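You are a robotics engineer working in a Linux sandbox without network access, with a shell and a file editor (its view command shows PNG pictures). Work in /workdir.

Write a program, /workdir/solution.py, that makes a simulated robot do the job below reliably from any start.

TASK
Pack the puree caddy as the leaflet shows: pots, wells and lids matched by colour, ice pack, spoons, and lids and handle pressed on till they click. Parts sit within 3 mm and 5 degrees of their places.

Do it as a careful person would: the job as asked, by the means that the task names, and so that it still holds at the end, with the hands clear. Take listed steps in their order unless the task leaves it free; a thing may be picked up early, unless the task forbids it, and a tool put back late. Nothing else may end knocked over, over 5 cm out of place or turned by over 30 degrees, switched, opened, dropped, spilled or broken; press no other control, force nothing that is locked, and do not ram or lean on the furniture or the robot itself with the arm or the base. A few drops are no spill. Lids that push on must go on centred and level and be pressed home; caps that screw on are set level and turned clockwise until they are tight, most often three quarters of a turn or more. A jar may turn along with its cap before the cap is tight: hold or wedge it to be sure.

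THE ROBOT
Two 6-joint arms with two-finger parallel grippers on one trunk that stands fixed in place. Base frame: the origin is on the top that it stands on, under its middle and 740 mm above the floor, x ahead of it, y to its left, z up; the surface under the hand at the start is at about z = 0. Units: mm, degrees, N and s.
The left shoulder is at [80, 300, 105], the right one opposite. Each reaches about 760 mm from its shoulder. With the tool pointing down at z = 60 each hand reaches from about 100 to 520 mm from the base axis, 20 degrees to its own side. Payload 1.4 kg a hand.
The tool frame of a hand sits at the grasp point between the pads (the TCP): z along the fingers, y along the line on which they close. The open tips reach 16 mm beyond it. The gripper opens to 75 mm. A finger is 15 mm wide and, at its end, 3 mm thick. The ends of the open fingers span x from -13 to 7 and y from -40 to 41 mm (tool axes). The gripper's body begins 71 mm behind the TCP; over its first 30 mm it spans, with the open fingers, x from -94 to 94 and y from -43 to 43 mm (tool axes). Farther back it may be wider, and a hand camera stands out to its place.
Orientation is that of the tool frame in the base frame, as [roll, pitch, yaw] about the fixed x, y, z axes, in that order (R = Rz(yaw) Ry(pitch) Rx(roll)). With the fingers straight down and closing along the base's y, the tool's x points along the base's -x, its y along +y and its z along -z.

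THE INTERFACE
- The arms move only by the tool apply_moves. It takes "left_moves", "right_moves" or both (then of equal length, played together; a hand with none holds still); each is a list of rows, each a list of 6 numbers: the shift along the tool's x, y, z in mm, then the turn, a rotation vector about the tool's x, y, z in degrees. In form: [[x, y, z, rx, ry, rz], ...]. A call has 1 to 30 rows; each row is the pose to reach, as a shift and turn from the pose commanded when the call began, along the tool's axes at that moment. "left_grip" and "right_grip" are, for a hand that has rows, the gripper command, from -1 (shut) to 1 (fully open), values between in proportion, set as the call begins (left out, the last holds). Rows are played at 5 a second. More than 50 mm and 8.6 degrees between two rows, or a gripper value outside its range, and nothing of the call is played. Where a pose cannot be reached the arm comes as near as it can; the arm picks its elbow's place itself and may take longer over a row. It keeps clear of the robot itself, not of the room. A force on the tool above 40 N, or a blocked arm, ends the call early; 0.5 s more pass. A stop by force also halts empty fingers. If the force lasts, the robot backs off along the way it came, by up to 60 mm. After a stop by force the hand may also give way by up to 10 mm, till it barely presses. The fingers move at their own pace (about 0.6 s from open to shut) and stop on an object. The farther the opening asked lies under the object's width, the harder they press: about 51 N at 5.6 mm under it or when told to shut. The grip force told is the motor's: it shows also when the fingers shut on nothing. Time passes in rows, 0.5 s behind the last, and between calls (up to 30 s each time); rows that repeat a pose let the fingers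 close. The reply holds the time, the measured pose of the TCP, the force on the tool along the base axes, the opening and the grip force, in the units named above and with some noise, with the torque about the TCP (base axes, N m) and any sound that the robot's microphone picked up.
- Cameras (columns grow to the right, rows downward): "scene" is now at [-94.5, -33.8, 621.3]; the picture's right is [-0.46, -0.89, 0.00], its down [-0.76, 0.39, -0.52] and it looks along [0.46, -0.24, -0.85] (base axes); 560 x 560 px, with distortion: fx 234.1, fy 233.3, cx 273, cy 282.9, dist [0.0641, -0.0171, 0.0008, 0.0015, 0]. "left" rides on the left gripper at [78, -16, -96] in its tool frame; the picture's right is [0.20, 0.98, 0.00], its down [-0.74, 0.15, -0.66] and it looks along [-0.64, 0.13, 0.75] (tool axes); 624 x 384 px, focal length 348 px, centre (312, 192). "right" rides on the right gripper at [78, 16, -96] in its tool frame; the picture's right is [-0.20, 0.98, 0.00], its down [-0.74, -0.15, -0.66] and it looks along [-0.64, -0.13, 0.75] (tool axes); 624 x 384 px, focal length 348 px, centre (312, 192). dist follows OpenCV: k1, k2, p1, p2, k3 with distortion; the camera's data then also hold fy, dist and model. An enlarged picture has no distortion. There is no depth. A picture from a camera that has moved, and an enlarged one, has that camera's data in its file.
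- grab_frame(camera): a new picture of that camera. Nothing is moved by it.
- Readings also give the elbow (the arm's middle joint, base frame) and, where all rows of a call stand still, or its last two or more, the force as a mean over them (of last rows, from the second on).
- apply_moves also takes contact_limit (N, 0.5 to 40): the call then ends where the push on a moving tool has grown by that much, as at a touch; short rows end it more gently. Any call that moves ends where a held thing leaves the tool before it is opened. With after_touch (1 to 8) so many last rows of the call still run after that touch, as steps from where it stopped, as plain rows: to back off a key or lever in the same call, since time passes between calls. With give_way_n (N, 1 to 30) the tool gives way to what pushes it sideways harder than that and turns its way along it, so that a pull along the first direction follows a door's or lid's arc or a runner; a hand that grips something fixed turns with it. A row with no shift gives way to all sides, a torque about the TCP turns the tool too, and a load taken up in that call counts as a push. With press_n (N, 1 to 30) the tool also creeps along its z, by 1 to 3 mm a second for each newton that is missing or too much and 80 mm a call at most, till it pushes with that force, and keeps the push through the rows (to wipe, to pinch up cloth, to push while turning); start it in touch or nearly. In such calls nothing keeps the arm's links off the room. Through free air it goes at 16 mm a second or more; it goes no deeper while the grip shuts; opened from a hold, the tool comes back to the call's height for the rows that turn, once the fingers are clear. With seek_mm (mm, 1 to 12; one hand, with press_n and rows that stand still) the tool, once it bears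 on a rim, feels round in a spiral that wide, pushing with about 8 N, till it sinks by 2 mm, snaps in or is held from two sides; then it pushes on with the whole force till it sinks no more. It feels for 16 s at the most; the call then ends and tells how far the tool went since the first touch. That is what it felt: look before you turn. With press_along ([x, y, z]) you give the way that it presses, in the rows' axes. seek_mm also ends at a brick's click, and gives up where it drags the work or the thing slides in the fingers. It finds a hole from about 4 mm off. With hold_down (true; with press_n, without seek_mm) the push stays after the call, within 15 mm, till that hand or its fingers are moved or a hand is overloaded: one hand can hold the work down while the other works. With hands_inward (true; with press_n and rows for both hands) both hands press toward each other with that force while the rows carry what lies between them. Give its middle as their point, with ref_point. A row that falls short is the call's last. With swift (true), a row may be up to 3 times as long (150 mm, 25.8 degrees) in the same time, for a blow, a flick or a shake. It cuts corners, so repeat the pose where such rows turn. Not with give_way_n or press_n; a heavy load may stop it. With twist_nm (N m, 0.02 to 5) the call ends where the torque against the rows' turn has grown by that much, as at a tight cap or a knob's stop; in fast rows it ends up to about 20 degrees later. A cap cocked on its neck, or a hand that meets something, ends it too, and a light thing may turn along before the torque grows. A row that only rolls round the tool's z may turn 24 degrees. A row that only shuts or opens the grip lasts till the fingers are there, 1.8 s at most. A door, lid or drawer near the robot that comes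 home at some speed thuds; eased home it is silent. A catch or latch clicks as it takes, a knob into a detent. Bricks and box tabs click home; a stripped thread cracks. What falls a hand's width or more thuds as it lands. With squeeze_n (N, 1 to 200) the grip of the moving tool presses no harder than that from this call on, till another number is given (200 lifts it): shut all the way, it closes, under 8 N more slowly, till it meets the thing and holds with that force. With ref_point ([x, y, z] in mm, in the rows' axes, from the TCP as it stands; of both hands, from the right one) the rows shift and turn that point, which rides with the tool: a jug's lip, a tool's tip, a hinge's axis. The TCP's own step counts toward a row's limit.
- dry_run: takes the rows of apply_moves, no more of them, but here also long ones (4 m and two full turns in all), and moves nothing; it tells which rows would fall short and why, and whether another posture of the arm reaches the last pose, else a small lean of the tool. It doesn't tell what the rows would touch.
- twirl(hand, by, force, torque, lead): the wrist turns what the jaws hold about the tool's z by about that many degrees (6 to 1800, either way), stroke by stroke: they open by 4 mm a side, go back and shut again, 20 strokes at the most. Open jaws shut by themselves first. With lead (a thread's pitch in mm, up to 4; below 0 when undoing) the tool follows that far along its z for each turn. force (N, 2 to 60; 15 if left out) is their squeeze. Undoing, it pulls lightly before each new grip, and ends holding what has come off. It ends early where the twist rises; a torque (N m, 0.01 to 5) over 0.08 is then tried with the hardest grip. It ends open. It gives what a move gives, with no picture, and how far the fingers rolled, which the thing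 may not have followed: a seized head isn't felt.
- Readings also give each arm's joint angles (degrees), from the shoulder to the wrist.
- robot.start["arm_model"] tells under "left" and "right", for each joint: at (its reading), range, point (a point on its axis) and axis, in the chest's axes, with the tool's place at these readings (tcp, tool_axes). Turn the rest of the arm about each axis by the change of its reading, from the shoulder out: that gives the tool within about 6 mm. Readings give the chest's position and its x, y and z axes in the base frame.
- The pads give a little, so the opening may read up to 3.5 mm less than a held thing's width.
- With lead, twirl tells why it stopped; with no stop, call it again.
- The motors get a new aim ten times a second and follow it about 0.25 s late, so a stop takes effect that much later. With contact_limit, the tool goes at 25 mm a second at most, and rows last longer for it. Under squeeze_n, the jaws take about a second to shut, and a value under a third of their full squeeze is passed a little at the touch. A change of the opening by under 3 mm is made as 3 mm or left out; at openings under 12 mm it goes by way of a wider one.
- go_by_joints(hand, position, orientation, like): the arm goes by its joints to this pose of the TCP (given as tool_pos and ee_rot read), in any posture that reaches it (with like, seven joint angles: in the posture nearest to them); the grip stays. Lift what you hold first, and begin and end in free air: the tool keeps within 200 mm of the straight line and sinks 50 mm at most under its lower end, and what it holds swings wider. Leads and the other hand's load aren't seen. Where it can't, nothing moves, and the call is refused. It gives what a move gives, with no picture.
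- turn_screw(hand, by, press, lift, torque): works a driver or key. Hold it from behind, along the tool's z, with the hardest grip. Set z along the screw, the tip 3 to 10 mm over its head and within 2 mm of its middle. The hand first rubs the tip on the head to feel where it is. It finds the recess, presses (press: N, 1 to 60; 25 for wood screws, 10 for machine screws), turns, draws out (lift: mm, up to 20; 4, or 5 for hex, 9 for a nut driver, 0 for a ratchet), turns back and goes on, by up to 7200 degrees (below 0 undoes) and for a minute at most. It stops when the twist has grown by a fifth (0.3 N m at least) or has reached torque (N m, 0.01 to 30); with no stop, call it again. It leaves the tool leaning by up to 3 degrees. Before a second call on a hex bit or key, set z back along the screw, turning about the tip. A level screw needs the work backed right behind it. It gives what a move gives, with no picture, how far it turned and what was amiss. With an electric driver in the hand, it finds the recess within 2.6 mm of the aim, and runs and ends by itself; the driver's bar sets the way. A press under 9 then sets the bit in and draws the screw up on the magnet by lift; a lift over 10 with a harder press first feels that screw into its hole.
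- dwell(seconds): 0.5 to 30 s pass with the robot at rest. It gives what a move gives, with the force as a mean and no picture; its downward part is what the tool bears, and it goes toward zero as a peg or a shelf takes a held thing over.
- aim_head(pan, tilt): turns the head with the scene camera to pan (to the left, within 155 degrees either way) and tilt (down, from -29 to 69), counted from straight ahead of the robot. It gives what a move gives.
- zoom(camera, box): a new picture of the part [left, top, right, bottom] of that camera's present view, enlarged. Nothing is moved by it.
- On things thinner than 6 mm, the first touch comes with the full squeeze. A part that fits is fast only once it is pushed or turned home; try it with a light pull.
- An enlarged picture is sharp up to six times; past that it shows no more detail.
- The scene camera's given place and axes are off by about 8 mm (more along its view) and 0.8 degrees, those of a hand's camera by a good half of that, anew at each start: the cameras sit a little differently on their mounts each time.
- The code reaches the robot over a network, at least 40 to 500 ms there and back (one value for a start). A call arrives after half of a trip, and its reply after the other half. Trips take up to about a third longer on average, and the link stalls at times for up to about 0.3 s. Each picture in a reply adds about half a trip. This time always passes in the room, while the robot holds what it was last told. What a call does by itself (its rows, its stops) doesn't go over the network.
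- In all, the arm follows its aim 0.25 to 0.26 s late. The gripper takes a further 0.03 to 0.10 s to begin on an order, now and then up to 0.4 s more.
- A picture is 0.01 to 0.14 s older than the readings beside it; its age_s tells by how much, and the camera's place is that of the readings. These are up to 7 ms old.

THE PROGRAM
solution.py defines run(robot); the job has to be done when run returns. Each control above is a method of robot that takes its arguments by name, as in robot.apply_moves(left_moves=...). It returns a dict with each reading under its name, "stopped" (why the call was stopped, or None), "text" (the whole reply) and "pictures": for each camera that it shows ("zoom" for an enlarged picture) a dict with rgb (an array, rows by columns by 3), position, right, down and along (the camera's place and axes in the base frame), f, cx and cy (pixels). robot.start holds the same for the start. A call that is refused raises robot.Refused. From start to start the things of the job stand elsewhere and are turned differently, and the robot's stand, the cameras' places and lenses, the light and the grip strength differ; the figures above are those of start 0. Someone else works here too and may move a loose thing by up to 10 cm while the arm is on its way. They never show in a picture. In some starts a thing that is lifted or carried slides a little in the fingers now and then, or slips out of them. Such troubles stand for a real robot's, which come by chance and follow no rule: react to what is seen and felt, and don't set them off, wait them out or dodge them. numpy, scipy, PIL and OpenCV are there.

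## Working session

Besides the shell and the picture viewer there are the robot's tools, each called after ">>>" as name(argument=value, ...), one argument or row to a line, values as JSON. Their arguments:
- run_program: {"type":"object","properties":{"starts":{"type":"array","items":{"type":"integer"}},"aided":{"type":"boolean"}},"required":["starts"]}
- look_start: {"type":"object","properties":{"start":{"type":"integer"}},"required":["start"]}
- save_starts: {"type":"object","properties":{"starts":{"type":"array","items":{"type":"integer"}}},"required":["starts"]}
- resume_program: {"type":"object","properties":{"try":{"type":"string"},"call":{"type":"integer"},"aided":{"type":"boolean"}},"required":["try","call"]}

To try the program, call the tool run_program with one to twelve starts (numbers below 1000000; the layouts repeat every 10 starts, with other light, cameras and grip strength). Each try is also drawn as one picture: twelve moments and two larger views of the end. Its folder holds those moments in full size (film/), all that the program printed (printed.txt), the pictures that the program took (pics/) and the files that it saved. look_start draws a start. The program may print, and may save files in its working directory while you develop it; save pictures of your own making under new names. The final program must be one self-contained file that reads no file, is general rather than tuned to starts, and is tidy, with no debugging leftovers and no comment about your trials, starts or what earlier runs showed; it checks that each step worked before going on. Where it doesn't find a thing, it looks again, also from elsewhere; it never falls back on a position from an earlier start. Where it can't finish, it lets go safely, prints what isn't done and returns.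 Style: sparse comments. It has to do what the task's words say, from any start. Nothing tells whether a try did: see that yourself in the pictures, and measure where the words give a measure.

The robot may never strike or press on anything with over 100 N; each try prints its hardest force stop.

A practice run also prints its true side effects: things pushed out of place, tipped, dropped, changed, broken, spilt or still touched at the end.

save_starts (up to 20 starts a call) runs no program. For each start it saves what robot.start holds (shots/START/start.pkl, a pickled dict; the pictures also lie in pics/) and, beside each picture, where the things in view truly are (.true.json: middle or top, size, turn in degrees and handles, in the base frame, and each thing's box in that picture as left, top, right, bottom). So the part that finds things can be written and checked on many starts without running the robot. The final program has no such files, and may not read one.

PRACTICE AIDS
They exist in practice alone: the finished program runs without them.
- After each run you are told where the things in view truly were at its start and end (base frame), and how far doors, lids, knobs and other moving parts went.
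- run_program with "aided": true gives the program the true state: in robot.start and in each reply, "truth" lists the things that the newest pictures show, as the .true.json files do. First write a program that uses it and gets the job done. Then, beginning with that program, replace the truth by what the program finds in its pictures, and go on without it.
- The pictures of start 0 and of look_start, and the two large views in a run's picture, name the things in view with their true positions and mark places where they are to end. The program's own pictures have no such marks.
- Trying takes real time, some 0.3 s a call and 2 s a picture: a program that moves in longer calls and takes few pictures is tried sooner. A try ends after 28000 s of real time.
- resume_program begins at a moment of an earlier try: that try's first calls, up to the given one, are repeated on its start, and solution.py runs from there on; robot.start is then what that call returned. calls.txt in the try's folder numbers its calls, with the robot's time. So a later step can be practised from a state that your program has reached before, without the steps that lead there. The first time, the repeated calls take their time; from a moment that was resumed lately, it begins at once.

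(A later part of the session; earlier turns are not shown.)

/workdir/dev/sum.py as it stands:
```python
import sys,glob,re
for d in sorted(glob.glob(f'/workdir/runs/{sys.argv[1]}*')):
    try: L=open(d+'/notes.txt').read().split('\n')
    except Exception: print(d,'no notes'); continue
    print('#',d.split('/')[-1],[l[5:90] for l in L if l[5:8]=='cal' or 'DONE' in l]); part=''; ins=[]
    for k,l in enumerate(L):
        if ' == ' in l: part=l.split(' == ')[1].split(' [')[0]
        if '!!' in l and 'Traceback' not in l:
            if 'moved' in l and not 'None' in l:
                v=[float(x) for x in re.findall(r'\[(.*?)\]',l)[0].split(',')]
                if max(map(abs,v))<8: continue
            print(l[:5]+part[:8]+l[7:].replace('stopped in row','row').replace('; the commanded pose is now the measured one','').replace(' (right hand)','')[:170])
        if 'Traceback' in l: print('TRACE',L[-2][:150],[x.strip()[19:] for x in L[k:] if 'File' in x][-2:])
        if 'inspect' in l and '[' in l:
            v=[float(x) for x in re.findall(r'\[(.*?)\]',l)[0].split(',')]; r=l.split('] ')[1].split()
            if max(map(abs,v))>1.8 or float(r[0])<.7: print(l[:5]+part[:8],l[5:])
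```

>>> run_program(
  starts=[508,506,600,601,602,603,604,605,607,609],
)

```text
start 508: the program ran to its end; ended at 634 s after 556 calls; force stops 0; side effects: none; picture: runs/044_start508/film.png
truly, at the start (base frame, mm): puree caddy middle [288.0, -237.0, 15.0], turned -95.0 degrees; carrot puree pot middle [331.0, 65.0, 39.0], turned -121.0 degrees; pea puree pot middle [237.0, -22.0, 39.0], turned -101.0 degrees; plum puree pot middle [321.0, -31.0, 39.0], turned -81.0 degrees; banana puree pot middle [246.0, 73.0, 39.0], turned -61.0 degrees; ice pack middle [426.0, 7.0, 35.0], turned -96.0 degrees; feeding spoon middle [395.0, -440.0, 71.0], turned -90.0 degrees; feeding spoon middle [395.0, -520.0, 71.0], turned -90.0 degrees; orange pot lid middle [240.0, -528.0, 15.0], turned -90.0 degrees; green pot lid middle [325.0, -432.0, 15.0], turned -90.0 degrees; purple pot lid middle [240.0, -432.0, 15.0], turned -90.0 degrees; yellow pot lid middle [325.0, -528.0, 15.0], turned -90.0 degrees; caddy handle middle [437.0, -480.0, 70.0], turned -90.0 degrees; right caddy parts board middle [325.0, -480.0, 17.0], turned -90.0 degrees; small laundry bin middle [305.0, -735.0, 38.0], turned -90.0 degrees; orange t-shirt middle [317.0, -742.0, 33.0], its own corners (two of the hem, then the upper outer ends) [[262.0, -773.0, 6.0], [273.0, -707.0, 6.0], [298.0, -658.0, 8.0], [345.0, -766.0, 5.0]], the middle of its top edge [317.0, -680.0, 31.0], 21% lying open
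truly, at the end (base frame, mm): puree caddy middle [289.0, -237.0, 15.0], turned -95.0 degrees; carrot puree pot middle [341.0, -201.0, 31.0], turned -95.0 degrees; pea puree pot middle [335.0, -284.0, 31.0], turned -96.0 degrees; plum puree pot middle [241.0, -193.0, 31.0], turned -95.0 degrees; banana puree pot middle [235.0, -275.0, 31.0], turned -95.0 degrees; ice pack middle [288.0, -238.0, 37.0], turned -95.0 degrees; feeding spoon middle [228.0, -333.0, 66.0], turned -95.0 degrees; feeding spoon middle [331.0, -341.0, 66.0], turned -95.0 degrees; orange pot lid middle [341.0, -201.0, 55.0], turned -30.0 degrees; green pot lid middle [335.0, -284.0, 55.0], turned -70.0 degrees; purple pot lid middle [241.0, -193.0, 55.0], turned -10.0 degrees; yellow pot lid middle [235.0, -275.0, 55.0], turned -109.0 degrees; caddy handle middle [289.0, -237.0, 67.0], turned -95.0 degrees; right caddy parts board middle [325.0, -480.0, 17.0], turned -90.0 degrees; small laundry bin middle [305.0, -735.0, 38.0], turned -90.0 degrees; orange t-shirt middle [317.0, -742.0, 33.0], its own corners (two of the hem, then the upper outer ends) [[262.0, -773.0, 6.0], [273.0, -707.0, 6.0], [298.0, -658.0, 8.0], [345.0, -766.0, 5.0]], the middle of its top edge [317.0, -680.0, 31.0], 21% lying open
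The caddy is packed.

start 506: the program ran to its end; ended at 636 s after 550 calls; force stops 0; side effects: none; picture: runs/044_start506/film.png
truly, at the start (base frame, mm): puree caddy middle [293.0, -243.0, 15.0], turned -90.0 degrees; carrot puree pot middle [338.0, 72.0, 39.0], turned -119.0 degrees; pea puree pot middle [247.0, -18.0, 39.0], turned -99.0 degrees; plum puree pot middle [332.0, -24.0, 39.0], turned -79.0 degrees; banana puree pot middle [254.0, 78.0, 39.0], turned -59.0 degrees; ice pack middle [435.0, 17.0, 35.0], turned -94.0 degrees; feeding spoon middle [393.0, -440.0, 71.0], turned -89.0 degrees; feeding spoon middle [394.0, -520.0, 71.0], turned -89.0 degrees; orange pot lid middle [239.0, -529.0, 15.0], turned -89.0 degrees; green pot lid middle [323.0, -432.0, 15.0], turned -89.0 degrees; purple pot lid middle [238.0, -433.0, 15.0], turned -89.0 degrees; yellow pot lid middle [324.0, -528.0, 15.0], turned -89.0 degrees; caddy handle middle [435.0, -479.0, 70.0], turned -89.0 degrees; right caddy parts board middle [323.0, -480.0, 17.0], turned -89.0 degrees; small laundry bin middle [305.0, -735.0, 38.0], turned -90.0 degrees; orange t-shirt middle [317.0, -742.0, 33.0], its own corners (two of the hem, then the upper outer ends) [[262.0, -773.0, 6.0], [273.0, -707.0, 6.0], [298.0, -658.0, 8.0], [345.0, -766.0, 5.0]], the middle of its top edge [317.0, -680.0, 31.0], 21% lying open
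truly, at the end (base frame, mm): puree caddy middle [293.0, -243.0, 15.0], turned -90.0 degrees; carrot puree pot middle [343.0, -200.0, 31.0], turned -89.0 degrees; pea puree pot middle [343.0, -284.0, 31.0], turned -89.0 degrees; plum puree pot middle [242.0, -202.0, 31.0], turned -90.0 degrees; banana puree pot middle [242.0, -285.0, 31.0], turned -90.0 degrees; ice pack middle [293.0, -243.0, 37.0], turned -90.0 degrees; feeding spoon middle [241.0, -343.0, 66.0], turned -90.0 degrees; feeding spoon middle [345.0, -342.0, 66.0], turned -90.0 degrees; orange pot lid middle [343.0, -200.0, 55.0], turned -50.0 degrees; green pot lid middle [343.0, -284.0, 55.0], turned -70.0 degrees; purple pot lid middle [242.0, -202.0, 55.0], turned -9.0 degrees; yellow pot lid middle [242.0, -285.0, 55.0], turned -50.0 degrees; caddy handle middle [293.0, -243.0, 67.0], turned -90.0 degrees; right caddy parts board middle [324.0, -481.0, 17.0], turned -89.0 degrees; small laundry bin middle [305.0, -735.0, 38.0], turned -90.0 degrees; orange t-shirt middle [317.0, -742.0, 33.0], its own corners (two of the hem, then the upper outer ends) [[262.0, -773.0, 6.0], [273.0, -707.0, 6.0], [298.0, -658.0, 8.0], [345.0, -766.0, 5.0]], the middle of its top edge [317.0, -680.0, 31.0], 21% lying open
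The caddy is packed.

start 600: the program ran to its end; ended at 724 s after 638 calls; force stops 0; side effects: none; picture: runs/044_start600/film.png
truly, at the start (base frame, mm): puree caddy middle [284.0, -241.0, 15.0], turned -91.0 degrees; carrot puree pot middle [318.0, 69.0, 39.0], turned -112.0 degrees; pea puree pot middle [238.0, -32.0, 39.0], turned -92.0 degrees; plum puree pot middle [323.0, -27.0, 39.0], turned -72.0 degrees; banana puree pot middle [233.0, 64.0, 39.0], turned -52.0 degrees; ice pack middle [420.0, 26.0, 35.0], turned -87.0 degrees; feeding spoon middle [395.0, -440.0, 71.0], turned -90.0 degrees; feeding spoon middle [395.0, -520.0, 71.0], turned -90.0 degrees; orange pot lid middle [240.0, -528.0, 15.0], turned -90.0 degrees; green pot lid middle [325.0, -432.0, 15.0], turned -90.0 degrees; purple pot lid middle [240.0, -432.0, 15.0], turned -90.0 degrees; yellow pot lid middle [325.0, -528.0, 15.0], turned -90.0 degrees; caddy handle middle [437.0, -480.0, 70.0], turned -90.0 degrees; right caddy parts board middle [325.0, -480.0, 17.0], turned -90.0 degrees; small laundry bin middle [305.0, -735.0, 38.0], turned -90.0 degrees; orange t-shirt middle [317.0, -742.0, 33.0], its own corners (two of the hem, then the upper outer ends) [[262.0, -773.0, 6.0], [273.0, -707.0, 6.0], [298.0, -658.0, 8.0], [345.0, -766.0, 5.0]], the middle of its top edge [317.0, -680.0, 31.0], 21% lying open
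truly, at the end (base frame, mm): puree caddy middle [274.0, -227.0, 15.0], turned -91.0 degrees; carrot puree pot middle [324.0, -184.0, 31.0], turned -90.0 degrees; pea puree pot middle [324.0, -268.0, 31.0], turned -91.0 degrees; plum puree pot middle [224.0, -185.0, 31.0], turned -91.0 degrees; banana puree pot middle [223.0, -267.0, 31.0], turned -87.0 degrees; ice pack middle [275.0, -226.0, 37.0], turned -91.0 degrees; feeding spoon middle [221.0, -326.0, 66.0], turned -91.0 degrees; feeding spoon middle [325.0, -327.0, 66.0], turned -91.0 degrees; orange pot lid middle [324.0, -184.0, 55.0], turned -69.0 degrees; green pot lid middle [324.0, -268.0, 55.0], turned -49.0 degrees; purple pot lid middle [224.0, -185.0, 55.0], turned -9.0 degrees; yellow pot lid middle [223.0, -267.0, 55.0], turned -43.0 degrees; caddy handle middle [274.0, -227.0, 67.0], turned -90.0 degrees; right caddy parts board middle [325.0, -480.0, 17.0], turned -90.0 degrees; small laundry bin middle [305.0, -735.0, 38.0], turned -90.0 degrees; orange t-shirt middle [317.0, -742.0, 33.0], its own corners (two of the hem, then the upper outer ends) [[262.0, -773.0, 6.0], [273.0, -707.0, 6.0], [298.0, -658.0, 8.0], [345.0, -766.0, 5.0]], the middle of its top edge [317.0, -680.0, 31.0], 21% lying open
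Trying again: the yellow lid slipped out of the fingers.
The caddy is packed.

start 601: the program ran to its end; ended at 630 s after 538 calls; force stops 0; side effects: none; picture: runs/044_start601/film.png
truly, at the start (base frame, mm): puree caddy middle [279.0, -237.0, 15.0], turned -95.0 degrees; carrot puree pot middle [330.0, 59.0, 39.0], turned -112.0 degrees; pea puree pot middle [250.0, -41.0, 39.0], turned -92.0 degrees; plum puree pot middle [335.0, -37.0, 39.0], turned -72.0 degrees; banana puree pot middle [245.0, 55.0, 39.0], turned -52.0 degrees; ice pack middle [432.0, 16.0, 35.0], turned -87.0 degrees; feeding spoon middle [395.0, -440.0, 71.0], turned -90.0 degrees; feeding spoon middle [395.0, -520.0, 71.0], turned -90.0 degrees; orange pot lid middle [240.0, -528.0, 15.0], turned -90.0 degrees; green pot lid middle [325.0, -432.0, 15.0], turned -90.0 degrees; purple pot lid middle [240.0, -432.0, 15.0], turned -90.0 degrees; yellow pot lid middle [325.0, -528.0, 15.0], turned -90.0 degrees; caddy handle middle [437.0, -480.0, 70.0], turned -90.0 degrees; right caddy parts board middle [325.0, -480.0, 17.0], turned -90.0 degrees; small laundry bin middle [305.0, -735.0, 38.0], turned -90.0 degrees; orange t-shirt middle [317.0, -742.0, 33.0], its own corners (two of the hem, then the upper outer ends) [[262.0, -773.0, 6.0], [273.0, -707.0, 6.0], [298.0, -658.0, 8.0], [345.0, -766.0, 5.0]], the middle of its top edge [317.0, -680.0, 31.0], 21% lying open
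truly, at the end (base frame, mm): puree caddy middle [279.0, -238.0, 15.0], turned -95.0 degrees; carrot puree pot middle [331.0, -200.0, 31.0], turned -95.0 degrees; pea puree pot middle [325.0, -284.0, 31.0], turned -94.0 degrees; plum puree pot middle [231.0, -193.0, 31.0], turned -96.0 degrees; banana puree pot middle [226.0, -275.0, 31.0], turned -94.0 degrees; ice pack middle [278.0, -237.0, 37.0], turned -94.0 degrees; feeding spoon middle [219.0, -334.0, 66.0], turned -97.0 degrees; feeding spoon middle [322.0, -341.0, 66.0], turned -95.0 degrees; orange pot lid middle [331.0, -200.0, 55.0], turned -70.0 degrees; green pot lid middle [325.0, -284.0, 55.0], turned -73.0 degrees; purple pot lid middle [231.0, -193.0, 55.0], turned -10.0 degrees; yellow pot lid middle [226.0, -275.0, 55.0], turned -109.0 degrees; caddy handle middle [279.0, -238.0, 67.0], turned -95.0 degrees; right caddy parts board middle [325.0, -480.0, 17.0], turned -90.0 degrees; small laundry bin middle [305.0, -735.0, 38.0], turned -90.0 degrees; orange t-shirt middle [317.0, -742.0, 33.0], its own corners (two of the hem, then the upper outer ends) [[262.0, -773.0, 6.0], [273.0, -707.0, 6.0], [298.0, -658.0, 8.0], [345.0, -766.0, 5.0]], the middle of its top edge [317.0, -680.0, 31.0], 21% lying open
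The caddy is packed.

start 602: the program ran to its end; ended at 619 s after 537 calls; force stops 0; side effects: none; picture: runs/044_start602/film.png
truly, at the start (base frame, mm): puree caddy middle [288.0, -231.0, 15.0], turned -93.0 degrees; carrot puree pot middle [324.0, 58.0, 39.0], turned -115.0 degrees; pea puree pot middle [239.0, -38.0, 39.0], turned -95.0 degrees; plum puree pot middle [324.0, -38.0, 39.0], turned -75.0 degrees; banana puree pot middle [239.0, 58.0, 39.0], turned -55.0 degrees; ice pack middle [424.0, 10.0, 35.0], turned -90.0 degrees; feeding spoon middle [399.0, -448.0, 71.0], turned -95.0 degrees; feeding spoon middle [392.0, -528.0, 71.0], turned -95.0 degrees; orange pot lid middle [237.0, -522.0, 15.0], turned -95.0 degrees; green pot lid middle [330.0, -434.0, 15.0], turned -95.0 degrees; purple pot lid middle [245.0, -427.0, 15.0], turned -95.0 degrees; yellow pot lid middle [321.0, -530.0, 15.0], turned -95.0 degrees; caddy handle middle [437.0, -492.0, 70.0], turned -95.0 degrees; right caddy parts board middle [326.0, -482.0, 17.0], turned -95.0 degrees; small laundry bin middle [305.0, -735.0, 38.0], turned -90.0 degrees; orange t-shirt middle [317.0, -742.0, 33.0], its own corners (two of the hem, then the upper outer ends) [[262.0, -773.0, 6.0], [273.0, -707.0, 6.0], [298.0, -658.0, 8.0], [345.0, -766.0, 5.0]], the middle of its top edge [317.0, -680.0, 31.0], 21% lying open
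truly, at the end (base frame, mm): puree caddy middle [288.0, -231.0, 15.0], turned -93.0 degrees; carrot puree pot middle [340.0, -191.0, 31.0], turned -92.0 degrees; pea puree pot middle [335.0, -276.0, 31.0], turned -93.0 degrees; plum puree pot middle [241.0, -187.0, 31.0], turned -94.0 degrees; banana puree pot middle [236.0, -271.0, 31.0], turned -93.0 degrees; ice pack middle [288.0, -231.0, 37.0], turned -93.0 degrees; feeding spoon middle [230.0, -329.0, 66.0], turned -93.0 degrees; feeding spoon middle [334.0, -334.0, 66.0], turned -93.0 degrees; orange pot lid middle [340.0, -191.0, 55.0], turned -35.0 degrees; green pot lid middle [335.0, -276.0, 55.0], turned -55.0 degrees; purple pot lid middle [241.0, -187.0, 55.0], turned -35.0 degrees; yellow pot lid middle [236.0, -271.0, 55.0], turned -114.0 degrees; caddy handle middle [288.0, -231.0, 67.0], turned -93.0 degrees; right caddy parts board middle [326.0, -482.0, 17.0], turned -95.0 degrees; small laundry bin middle [305.0, -735.0, 38.0], turned -90.0 degrees; orange t-shirt middle [317.0, -742.0, 33.0], its own corners (two of the hem, then the upper outer ends) [[262.0, -773.0, 6.0], [273.0, -707.0, 6.0], [298.0, -658.0, 8.0], [345.0, -766.0, 5.0]], the middle of its top edge [317.0, -680.0, 31.0], 21% lying open
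The caddy is packed.

start 603: the program ran to its end; ended at 792 s after 546 calls; force stops 0; side effects: none; picture: runs/044_start603/film.png
truly, at the start (base frame, mm): puree caddy middle [266.0, -226.0, 15.0], turned -88.0 degrees; carrot puree pot middle [330.0, 77.0, 39.0], turned -110.0 degrees; pea puree pot middle [253.0, -26.0, 39.0], turned -90.0 degrees; plum puree pot middle [338.0, -19.0, 39.0], turned -70.0 degrees; banana puree pot middle [245.0, 70.0, 39.0], turned -50.0 degrees; ice pack middle [434.0, 37.0, 35.0], turned -85.0 degrees; feeding spoon middle [375.0, -442.0, 71.0], turned -87.0 degrees; feeding spoon middle [379.0, -522.0, 71.0], turned -87.0 degrees; orange pot lid middle [225.0, -539.0, 15.0], turned -87.0 degrees; green pot lid middle [304.0, -438.0, 15.0], turned -87.0 degrees; purple pot lid middle [220.0, -443.0, 15.0], turned -87.0 degrees; yellow pot lid middle [310.0, -534.0, 15.0], turned -87.0 degrees; caddy handle middle [419.0, -480.0, 70.0], turned -87.0 degrees; right caddy parts board middle [307.0, -486.0, 17.0], turned -87.0 degrees; small laundry bin middle [305.0, -735.0, 38.0], turned -90.0 degrees; orange t-shirt middle [317.0, -742.0, 33.0], its own corners (two of the hem, then the upper outer ends) [[262.0, -773.0, 6.0], [273.0, -707.0, 6.0], [298.0, -658.0, 8.0], [345.0, -766.0, 5.0]], the middle of its top edge [317.0, -680.0, 31.0], 21% lying open
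truly, at the end (base frame, mm): puree caddy middle [266.0, -226.0, 15.0], turned -88.0 degrees; carrot puree pot middle [314.0, -183.0, 31.0], turned -92.0 degrees; pea puree pot middle [316.0, -266.0, 31.0], turned -89.0 degrees; plum puree pot middle [214.0, -186.0, 31.0], turned -90.0 degrees; banana puree pot middle [217.0, -269.0, 31.0], turned -88.0 degrees; ice pack middle [266.0, -225.0, 37.0], turned -88.0 degrees; feeding spoon middle [216.0, -327.0, 66.0], turned -89.0 degrees; feeding spoon middle [321.0, -324.0, 66.0], turned -89.0 degrees; orange pot lid middle [314.0, -183.0, 55.0], turned -67.0 degrees; green pot lid middle [316.0, -266.0, 55.0], turned -87.0 degrees; purple pot lid middle [214.0, -186.0, 55.0], turned 14.0 degrees; yellow pot lid middle [217.0, -269.0, 55.0], turned -107.0 degrees; caddy handle middle [266.0, -226.0, 67.0], turned -88.0 degrees; right caddy parts board middle [307.0, -486.0, 17.0], turned -87.0 degrees; small laundry bin middle [305.0, -735.0, 38.0], turned -90.0 degrees; orange t-shirt middle [317.0, -742.0, 33.0], its own corners (two of the hem, then the upper outer ends) [[262.0, -773.0, 6.0], [273.0, -707.0, 6.0], [298.0, -658.0, 8.0], [345.0, -766.0, 5.0]], the middle of its top edge [317.0, -680.0, 31.0], 21% lying open
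Trying again: there is no room to take the near spoon.
The caddy is packed.

start 604: the program ran to its end; ended at 619 s after 577 calls; force stops 0; side effects: none; picture: runs/044_start604/film.png
truly, at the start (base frame, mm): puree caddy middle [262.0, -242.0, 15.0], turned -89.0 degrees; carrot puree pot middle [315.0, 65.0, 39.0], turned -109.0 degrees; pea puree pot middle [240.0, -39.0, 39.0], turned -89.0 degrees; plum puree pot middle [325.0, -31.0, 39.0], turned -69.0 degrees; banana puree pot middle [230.0, 56.0, 39.0], turned -49.0 degrees; ice pack middle [419.0, 27.0, 35.0], turned -84.0 degrees; feeding spoon middle [392.0, -442.0, 71.0], turned -89.0 degrees; feeding spoon middle [393.0, -522.0, 71.0], turned -89.0 degrees; orange pot lid middle [238.0, -532.0, 15.0], turned -89.0 degrees; green pot lid middle [322.0, -435.0, 15.0], turned -89.0 degrees; purple pot lid middle [237.0, -436.0, 15.0], turned -89.0 degrees; yellow pot lid middle [323.0, -531.0, 15.0], turned -89.0 degrees; caddy handle middle [435.0, -481.0, 70.0], turned -89.0 degrees; right caddy parts board middle [323.0, -483.0, 17.0], turned -89.0 degrees; small laundry bin middle [305.0, -735.0, 38.0], turned -90.0 degrees; orange t-shirt middle [317.0, -742.0, 33.0], its own corners (two of the hem, then the upper outer ends) [[262.0, -773.0, 6.0], [273.0, -707.0, 6.0], [298.0, -658.0, 8.0], [345.0, -766.0, 5.0]], the middle of its top edge [317.0, -680.0, 31.0], 21% lying open
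truly, at the end (base frame, mm): puree caddy middle [262.0, -243.0, 15.0], turned -89.0 degrees; carrot puree pot middle [311.0, -199.0, 31.0], turned -89.0 degrees; pea puree pot middle [312.0, -285.0, 31.0], turned -90.0 degrees; plum puree pot middle [211.0, -202.0, 31.0], turned -90.0 degrees; banana puree pot middle [213.0, -285.0, 31.0], turned -89.0 degrees; ice pack middle [262.0, -242.0, 37.0], turned -89.0 degrees; feeding spoon middle [211.0, -343.0, 66.0], turned -89.0 degrees; feeding spoon middle [315.0, -342.0, 66.0], turned -91.0 degrees; orange pot lid middle [311.0, -199.0, 55.0], turned -69.0 degrees; green pot lid middle [312.0, -285.0, 55.0], turned -69.0 degrees; purple pot lid middle [211.0, -202.0, 55.0], turned -13.0 degrees; yellow pot lid middle [213.0, -285.0, 55.0], turned -109.0 degrees; caddy handle middle [262.0, -243.0, 67.0], turned -89.0 degrees; right caddy parts board middle [323.0, -483.0, 17.0], turned -89.0 degrees; small laundry bin middle [305.0, -735.0, 38.0], turned -90.0 degrees; orange t-shirt middle [317.0, -742.0, 33.0], its own corners (two of the hem, then the upper outer ends) [[262.0, -773.0, 6.0], [273.0, -707.0, 6.0], [298.0, -658.0, 8.0], [345.0, -766.0, 5.0]], the middle of its top edge [317.0, -680.0, 31.0], 21% lying open
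The caddy is packed.

start 605: the program ran to its end; ended at 650 s after 541 calls; force stops 0; side effects: none; picture: runs/044_start605/film.png
truly, at the start (base frame, mm): puree caddy middle [284.0, -240.0, 15.0], turned -93.0 degrees; carrot puree pot middle [329.0, 63.0, 39.0], turned -112.0 degrees; pea puree pot middle [249.0, -37.0, 39.0], turned -92.0 degrees; plum puree pot middle [333.0, -33.0, 39.0], turned -72.0 degrees; banana puree pot middle [244.0, 59.0, 39.0], turned -52.0 degrees; ice pack middle [431.0, 20.0, 35.0], turned -87.0 degrees; feeding spoon middle [397.0, -448.0, 71.0], turned -89.0 degrees; feeding spoon middle [398.0, -528.0, 71.0], turned -89.0 degrees; orange pot lid middle [244.0, -539.0, 15.0], turned -89.0 degrees; green pot lid middle [327.0, -442.0, 15.0], turned -89.0 degrees; purple pot lid middle [242.0, -443.0, 15.0], turned -89.0 degrees; yellow pot lid middle [329.0, -537.0, 15.0], turned -89.0 degrees; caddy handle middle [440.0, -487.0, 70.0], turned -89.0 degrees; right caddy parts board middle [328.0, -490.0, 17.0], turned -89.0 degrees; small laundry bin middle [305.0, -735.0, 38.0], turned -90.0 degrees; orange t-shirt middle [317.0, -742.0, 33.0], its own corners (two of the hem, then the upper outer ends) [[262.0, -773.0, 6.0], [273.0, -707.0, 6.0], [298.0, -658.0, 8.0], [345.0, -766.0, 5.0]], the middle of its top edge [317.0, -680.0, 31.0], 21% lying open
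truly, at the end (base frame, mm): puree caddy middle [284.0, -240.0, 15.0], turned -93.0 degrees; carrot puree pot middle [335.0, -201.0, 31.0], turned -93.0 degrees; pea puree pot middle [332.0, -285.0, 31.0], turned -93.0 degrees; plum puree pot middle [235.0, -197.0, 31.0], turned -93.0 degrees; banana puree pot middle [232.0, -280.0, 31.0], turned -87.0 degrees; ice pack middle [283.0, -240.0, 37.0], turned -92.0 degrees; feeding spoon middle [227.0, -337.0, 66.0], turned -93.0 degrees; feeding spoon middle [332.0, -343.0, 66.0], turned -93.0 degrees; orange pot lid middle [335.0, -201.0, 55.0], turned -69.0 degrees; green pot lid middle [332.0, -285.0, 55.0], turned -49.0 degrees; purple pot lid middle [235.0, -197.0, 55.0], turned -9.0 degrees; yellow pot lid middle [232.0, -280.0, 55.0], turned -108.0 degrees; caddy handle middle [284.0, -240.0, 67.0], turned -93.0 degrees; right caddy parts board middle [328.0, -489.0, 17.0], turned -89.0 degrees; small laundry bin middle [305.0, -735.0, 38.0], turned -90.0 degrees; orange t-shirt middle [317.0, -742.0, 33.0], its own corners (two of the hem, then the upper outer ends) [[262.0, -773.0, 6.0], [273.0, -707.0, 6.0], [298.0, -658.0, 8.0], [345.0, -766.0, 5.0]], the middle of its top edge [317.0, -680.0, 31.0], 21% lying open
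The caddy is packed.

start 607: the program ran to its end; ended at 650 s after 616 calls; force stops 0; side effects: none; picture: runs/044_start607/film.png
truly, at the start (base frame, mm): puree caddy middle [290.0, -225.0, 15.0], turned -96.0 degrees; carrot puree pot middle [330.0, 66.0, 39.0], turned -116.0 degrees; pea puree pot middle [244.0, -29.0, 39.0], turned -96.0 degrees; plum puree pot middle [329.0, -30.0, 39.0], turned -76.0 degrees; banana puree pot middle [245.0, 67.0, 39.0], turned -56.0 degrees; ice pack middle [429.0, 16.0, 35.0], turned -91.0 degrees; feeding spoon middle [376.0, -431.0, 71.0], turned -89.0 degrees; feeding spoon middle [378.0, -511.0, 71.0], turned -89.0 degrees; orange pot lid middle [223.0, -522.0, 15.0], turned -89.0 degrees; green pot lid middle [306.0, -425.0, 15.0], turned -89.0 degrees; purple pot lid middle [221.0, -426.0, 15.0], turned -89.0 degrees; yellow pot lid middle [308.0, -521.0, 15.0], turned -89.0 degrees; caddy handle middle [419.0, -471.0, 70.0], turned -89.0 degrees; right caddy parts board middle [307.0, -473.0, 17.0], turned -89.0 degrees; small laundry bin middle [305.0, -735.0, 38.0], turned -90.0 degrees; orange t-shirt middle [317.0, -742.0, 33.0], its own corners (two of the hem, then the upper outer ends) [[262.0, -773.0, 6.0], [273.0, -707.0, 6.0], [298.0, -658.0, 8.0], [345.0, -766.0, 5.0]], the middle of its top edge [317.0, -680.0, 31.0], 21% lying open
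truly, at the end (base frame, mm): puree caddy middle [290.0, -226.0, 15.0], turned -96.0 degrees; carrot puree pot middle [344.0, -189.0, 31.0], turned -96.0 degrees; pea puree pot middle [336.0, -273.0, 31.0], turned -96.0 degrees; plum puree pot middle [244.0, -180.0, 31.0], turned -99.0 degrees; banana puree pot middle [236.0, -262.0, 31.0], turned -97.0 degrees; ice pack middle [290.0, -226.0, 37.0], turned -96.0 degrees; feeding spoon middle [228.0, -320.0, 66.0], turned -97.0 degrees; feeding spoon middle [331.0, -330.0, 66.0], turned -96.0 degrees; orange pot lid middle [344.0, -189.0, 55.0], turned -70.0 degrees; green pot lid middle [336.0, -273.0, 55.0], turned -69.0 degrees; purple pot lid middle [244.0, -180.0, 55.0], turned -9.0 degrees; yellow pot lid middle [236.0, -262.0, 55.0], turned -88.0 degrees; caddy handle middle [290.0, -226.0, 67.0], turned -96.0 degrees; right caddy parts board middle [307.0, -473.0, 17.0], turned -89.0 degrees; small laundry bin middle [305.0, -735.0, 38.0], turned -90.0 degrees; orange t-shirt middle [317.0, -742.0, 33.0], its own corners (two of the hem, then the upper outer ends) [[262.0, -773.0, 6.0], [273.0, -707.0, 6.0], [298.0, -658.0, 8.0], [345.0, -766.0, 5.0]], the middle of its top edge [317.0, -680.0, 31.0], 21% lying open
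Trying again: there is no room to take the far spoon.
Trying again: the near spoon is not between the fingers.
The caddy is packed.

start 609: the program ran to its end; ended at 624 s after 583 calls; force stops 0; side effects: none; picture: runs/044_start609/film.png
truly, at the start (base frame, mm): puree caddy middle [281.0, -231.0, 15.0], turned -87.0 degrees; carrot puree pot middle [332.0, 70.0, 39.0], turned -115.0 degrees; pea puree pot middle [247.0, -26.0, 39.0], turned -95.0 degrees; plum puree pot middle [332.0, -26.0, 39.0], turned -75.0 degrees; banana puree pot middle [247.0, 70.0, 39.0], turned -55.0 degrees; ice pack middle [432.0, 22.0, 35.0], turned -90.0 degrees; feeding spoon middle [376.0, -446.0, 70.0], turned -93.0 degrees; feeding spoon middle [386.0, -522.0, 71.0], turned -87.0 degrees; orange pot lid middle [232.0, -538.0, 15.0], turned -87.0 degrees; green pot lid middle [312.0, -438.0, 15.0], turned -87.0 degrees; purple pot lid middle [227.0, -442.0, 15.0], turned -87.0 degrees; yellow pot lid middle [317.0, -533.0, 15.0], turned -87.0 degrees; caddy handle middle [426.0, -479.0, 70.0], turned -87.0 degrees; right caddy parts board middle [314.0, -485.0, 17.0], turned -87.0 degrees; small laundry bin middle [305.0, -735.0, 38.0], turned -90.0 degrees; orange t-shirt middle [317.0, -742.0, 33.0], its own corners (two of the hem, then the upper outer ends) [[262.0, -773.0, 6.0], [273.0, -707.0, 6.0], [298.0, -658.0, 8.0], [345.0, -766.0, 5.0]], the middle of its top edge [317.0, -680.0, 31.0], 21% lying open
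truly, at the end (base frame, mm): puree caddy middle [281.0, -232.0, 15.0], turned -87.0 degrees; carrot puree pot middle [328.0, -187.0, 31.0], turned -87.0 degrees; pea puree pot middle [332.0, -272.0, 31.0], turned -88.0 degrees; plum puree pot middle [230.0, -192.0, 31.0], turned -89.0 degrees; banana puree pot middle [233.0, -276.0, 31.0], turned -88.0 degrees; ice pack middle [280.0, -231.0, 37.0], turned -87.0 degrees; feeding spoon middle [233.0, -333.0, 66.0], turned -86.0 degrees; feeding spoon middle [338.0, -328.0, 66.0], turned -87.0 degrees; orange pot lid middle [328.0, -187.0, 55.0], turned -67.0 degrees; green pot lid middle [332.0, -272.0, 55.0], turned -87.0 degrees; purple pot lid middle [230.0, -192.0, 55.0], turned -27.0 degrees; yellow pot lid middle [233.0, -276.0, 55.0], turned -107.0 degrees; caddy handle middle [281.0, -232.0, 67.0], turned -87.0 degrees; right caddy parts board middle [314.0, -486.0, 17.0], turned -87.0 degrees; small laundry bin middle [305.0, -735.0, 38.0], turned -90.0 degrees; orange t-shirt middle [317.0, -742.0, 33.0], its own corners (two of the hem, then the upper outer ends) [[262.0, -773.0, 6.0], [273.0, -707.0, 6.0], [298.0, -658.0, 8.0], [345.0, -766.0, 5.0]], the middle of its top edge [317.0, -680.0, 31.0], 21% lying open
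Trying again: stopped in row 5 (right hand): the force on the tool changed by as much as was asked; the commanded pose now lies on the row's line, as far along as the tool got.
The caddy is packed.
```

```bash
cd /workdir && python3 dev/sum.py 044 | grep -v measure_held | cut -c1-200 | head -150; wc -l src/*.py
```

```text
# 044_start506 ['cal [298.8,-241.9,30.] -89.68 16 [-16.4,-3.6]', 'DONE The caddy is packed.']
# 044_start508 ['cal [306.6,-239.3,30.] -94.77 16 [17.6,2.6]', 'DONE The caddy is packed.']
 527 near spo lower False [-1.8,-0.3,23.1,-0.3,-0.9,-0.] [-0.6,0.9,16.]
# 044_start600 ['cal [220.5,-228.9,30.] -90.88 12 [0.3,-4.8]', 'cal [268.1,-229.2,30.] -90.47 16 [-1.3,-5.7]', 'DONE The caddy is packed.']
  28  cal [220.5,-228.3,30.] -90.86 0 [0.3,-4.1]
  28  no visit [140.5,-358.3,130.,0.,0.,50.]
  28  no visit [160.5,-308.3,80.,0.,8.,45.]
  39  no visit [178.4,-248.1,75.,0.,0.,25.]
  54  no visit [245.2,-168.3,95.,-0.,-18.,-80.]
  90  slid 54.50 [269.2,-228.8,30.] -90.56
 465 yellow l STOP row 8: the held thing left the tool [244.,-422.6,150.7] [-0.1,0.1,0.1] 0.00
 466 yellow l Trying again: the yellow lid slipped out of the fingers.
# 044_start601 ['cal [284.3,-240.8,30.] -94.90 16 [29.2,-9.]', 'DONE The caddy is packed.']
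# 044_start602 ['cal [278.7,-234.7,30.] -93.30 16 [-6.5,-0.1]', 'DONE The caddy is packed.']
# 044_start603 ['cal [264.4,-229.1,30.] -88.72 16 [-8.4,10.9]', 'DONE The caddy is packed.']
 361 green li moved near spoon [10.,1.,-0.3,0.]
 648 far spoo Trying again: there is no room to take the near spoon.
 651 far spoo SHORT move [' row 2 (row 2: joint 4 at its end (1 is at the shoulder); short by 10.0 mm and 0.0 degrees)'] [319.6,-297.8,175.1,1.2,-14.4,-88.5]
# 044_start604 ['cal [262.5,-242.3,30.] -89.57 16 [-3.3,-8.2]', 'DONE The caddy is packed.']
 490 far spoo lower False [-3.9,-0.7,23.2,0.,0.3,-0.1] [0.5,1.9,17.7]
# 044_start605 ['cal [276.3,-237.6,30.] -92.48 16 [4.4,8.1]', 'DONE The caddy is packed.']
# 044_start607 ['cal [299.4,-227.2,30.] -96.23 16 [8.6,-2.]', 'DONE The caddy is packed.']
 270 green li moved far spoon [10.5,-7.3,-0.3,0.]
 270 green li moved near spoon [9.,-2.4,-0.2,0.]
 455 ice pack Trying again: there is no room to take the far spoon.
 532 near spo Trying again: the near spoon is not between the fingers.
# 044_start609 ['cal [272.1,-230.4,30.] -87.80 16 [-3.,15.2]', 'DONE The caddy is packed.']
 109 carrot p   inspect [-0.2,-0.,-2.,0.3,0.,0.] 0.99 180.00
 277 green li STOP row 5: the force on the tool changed by as much as was asked; the commanded pose now l [316.7,-444.4,38.2] [-0.7,-0.6,4.7] 69.90
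 278 green li Trying again: row 5: the force on the tool changed by as much as was asked; the commanded pose now lies on the row's line, as far along as the tool got.
  162 src/a_geometry.py
  208 src/b_arm.py
  224 src/c_vision.py
   70 src/d_caddy.py
  165 src/e_parts.py
  258 src/f_sight.py
  145 src/g_plan.py
  388 src/h_job.py
   11 src/i_run.py
 1631 total
```

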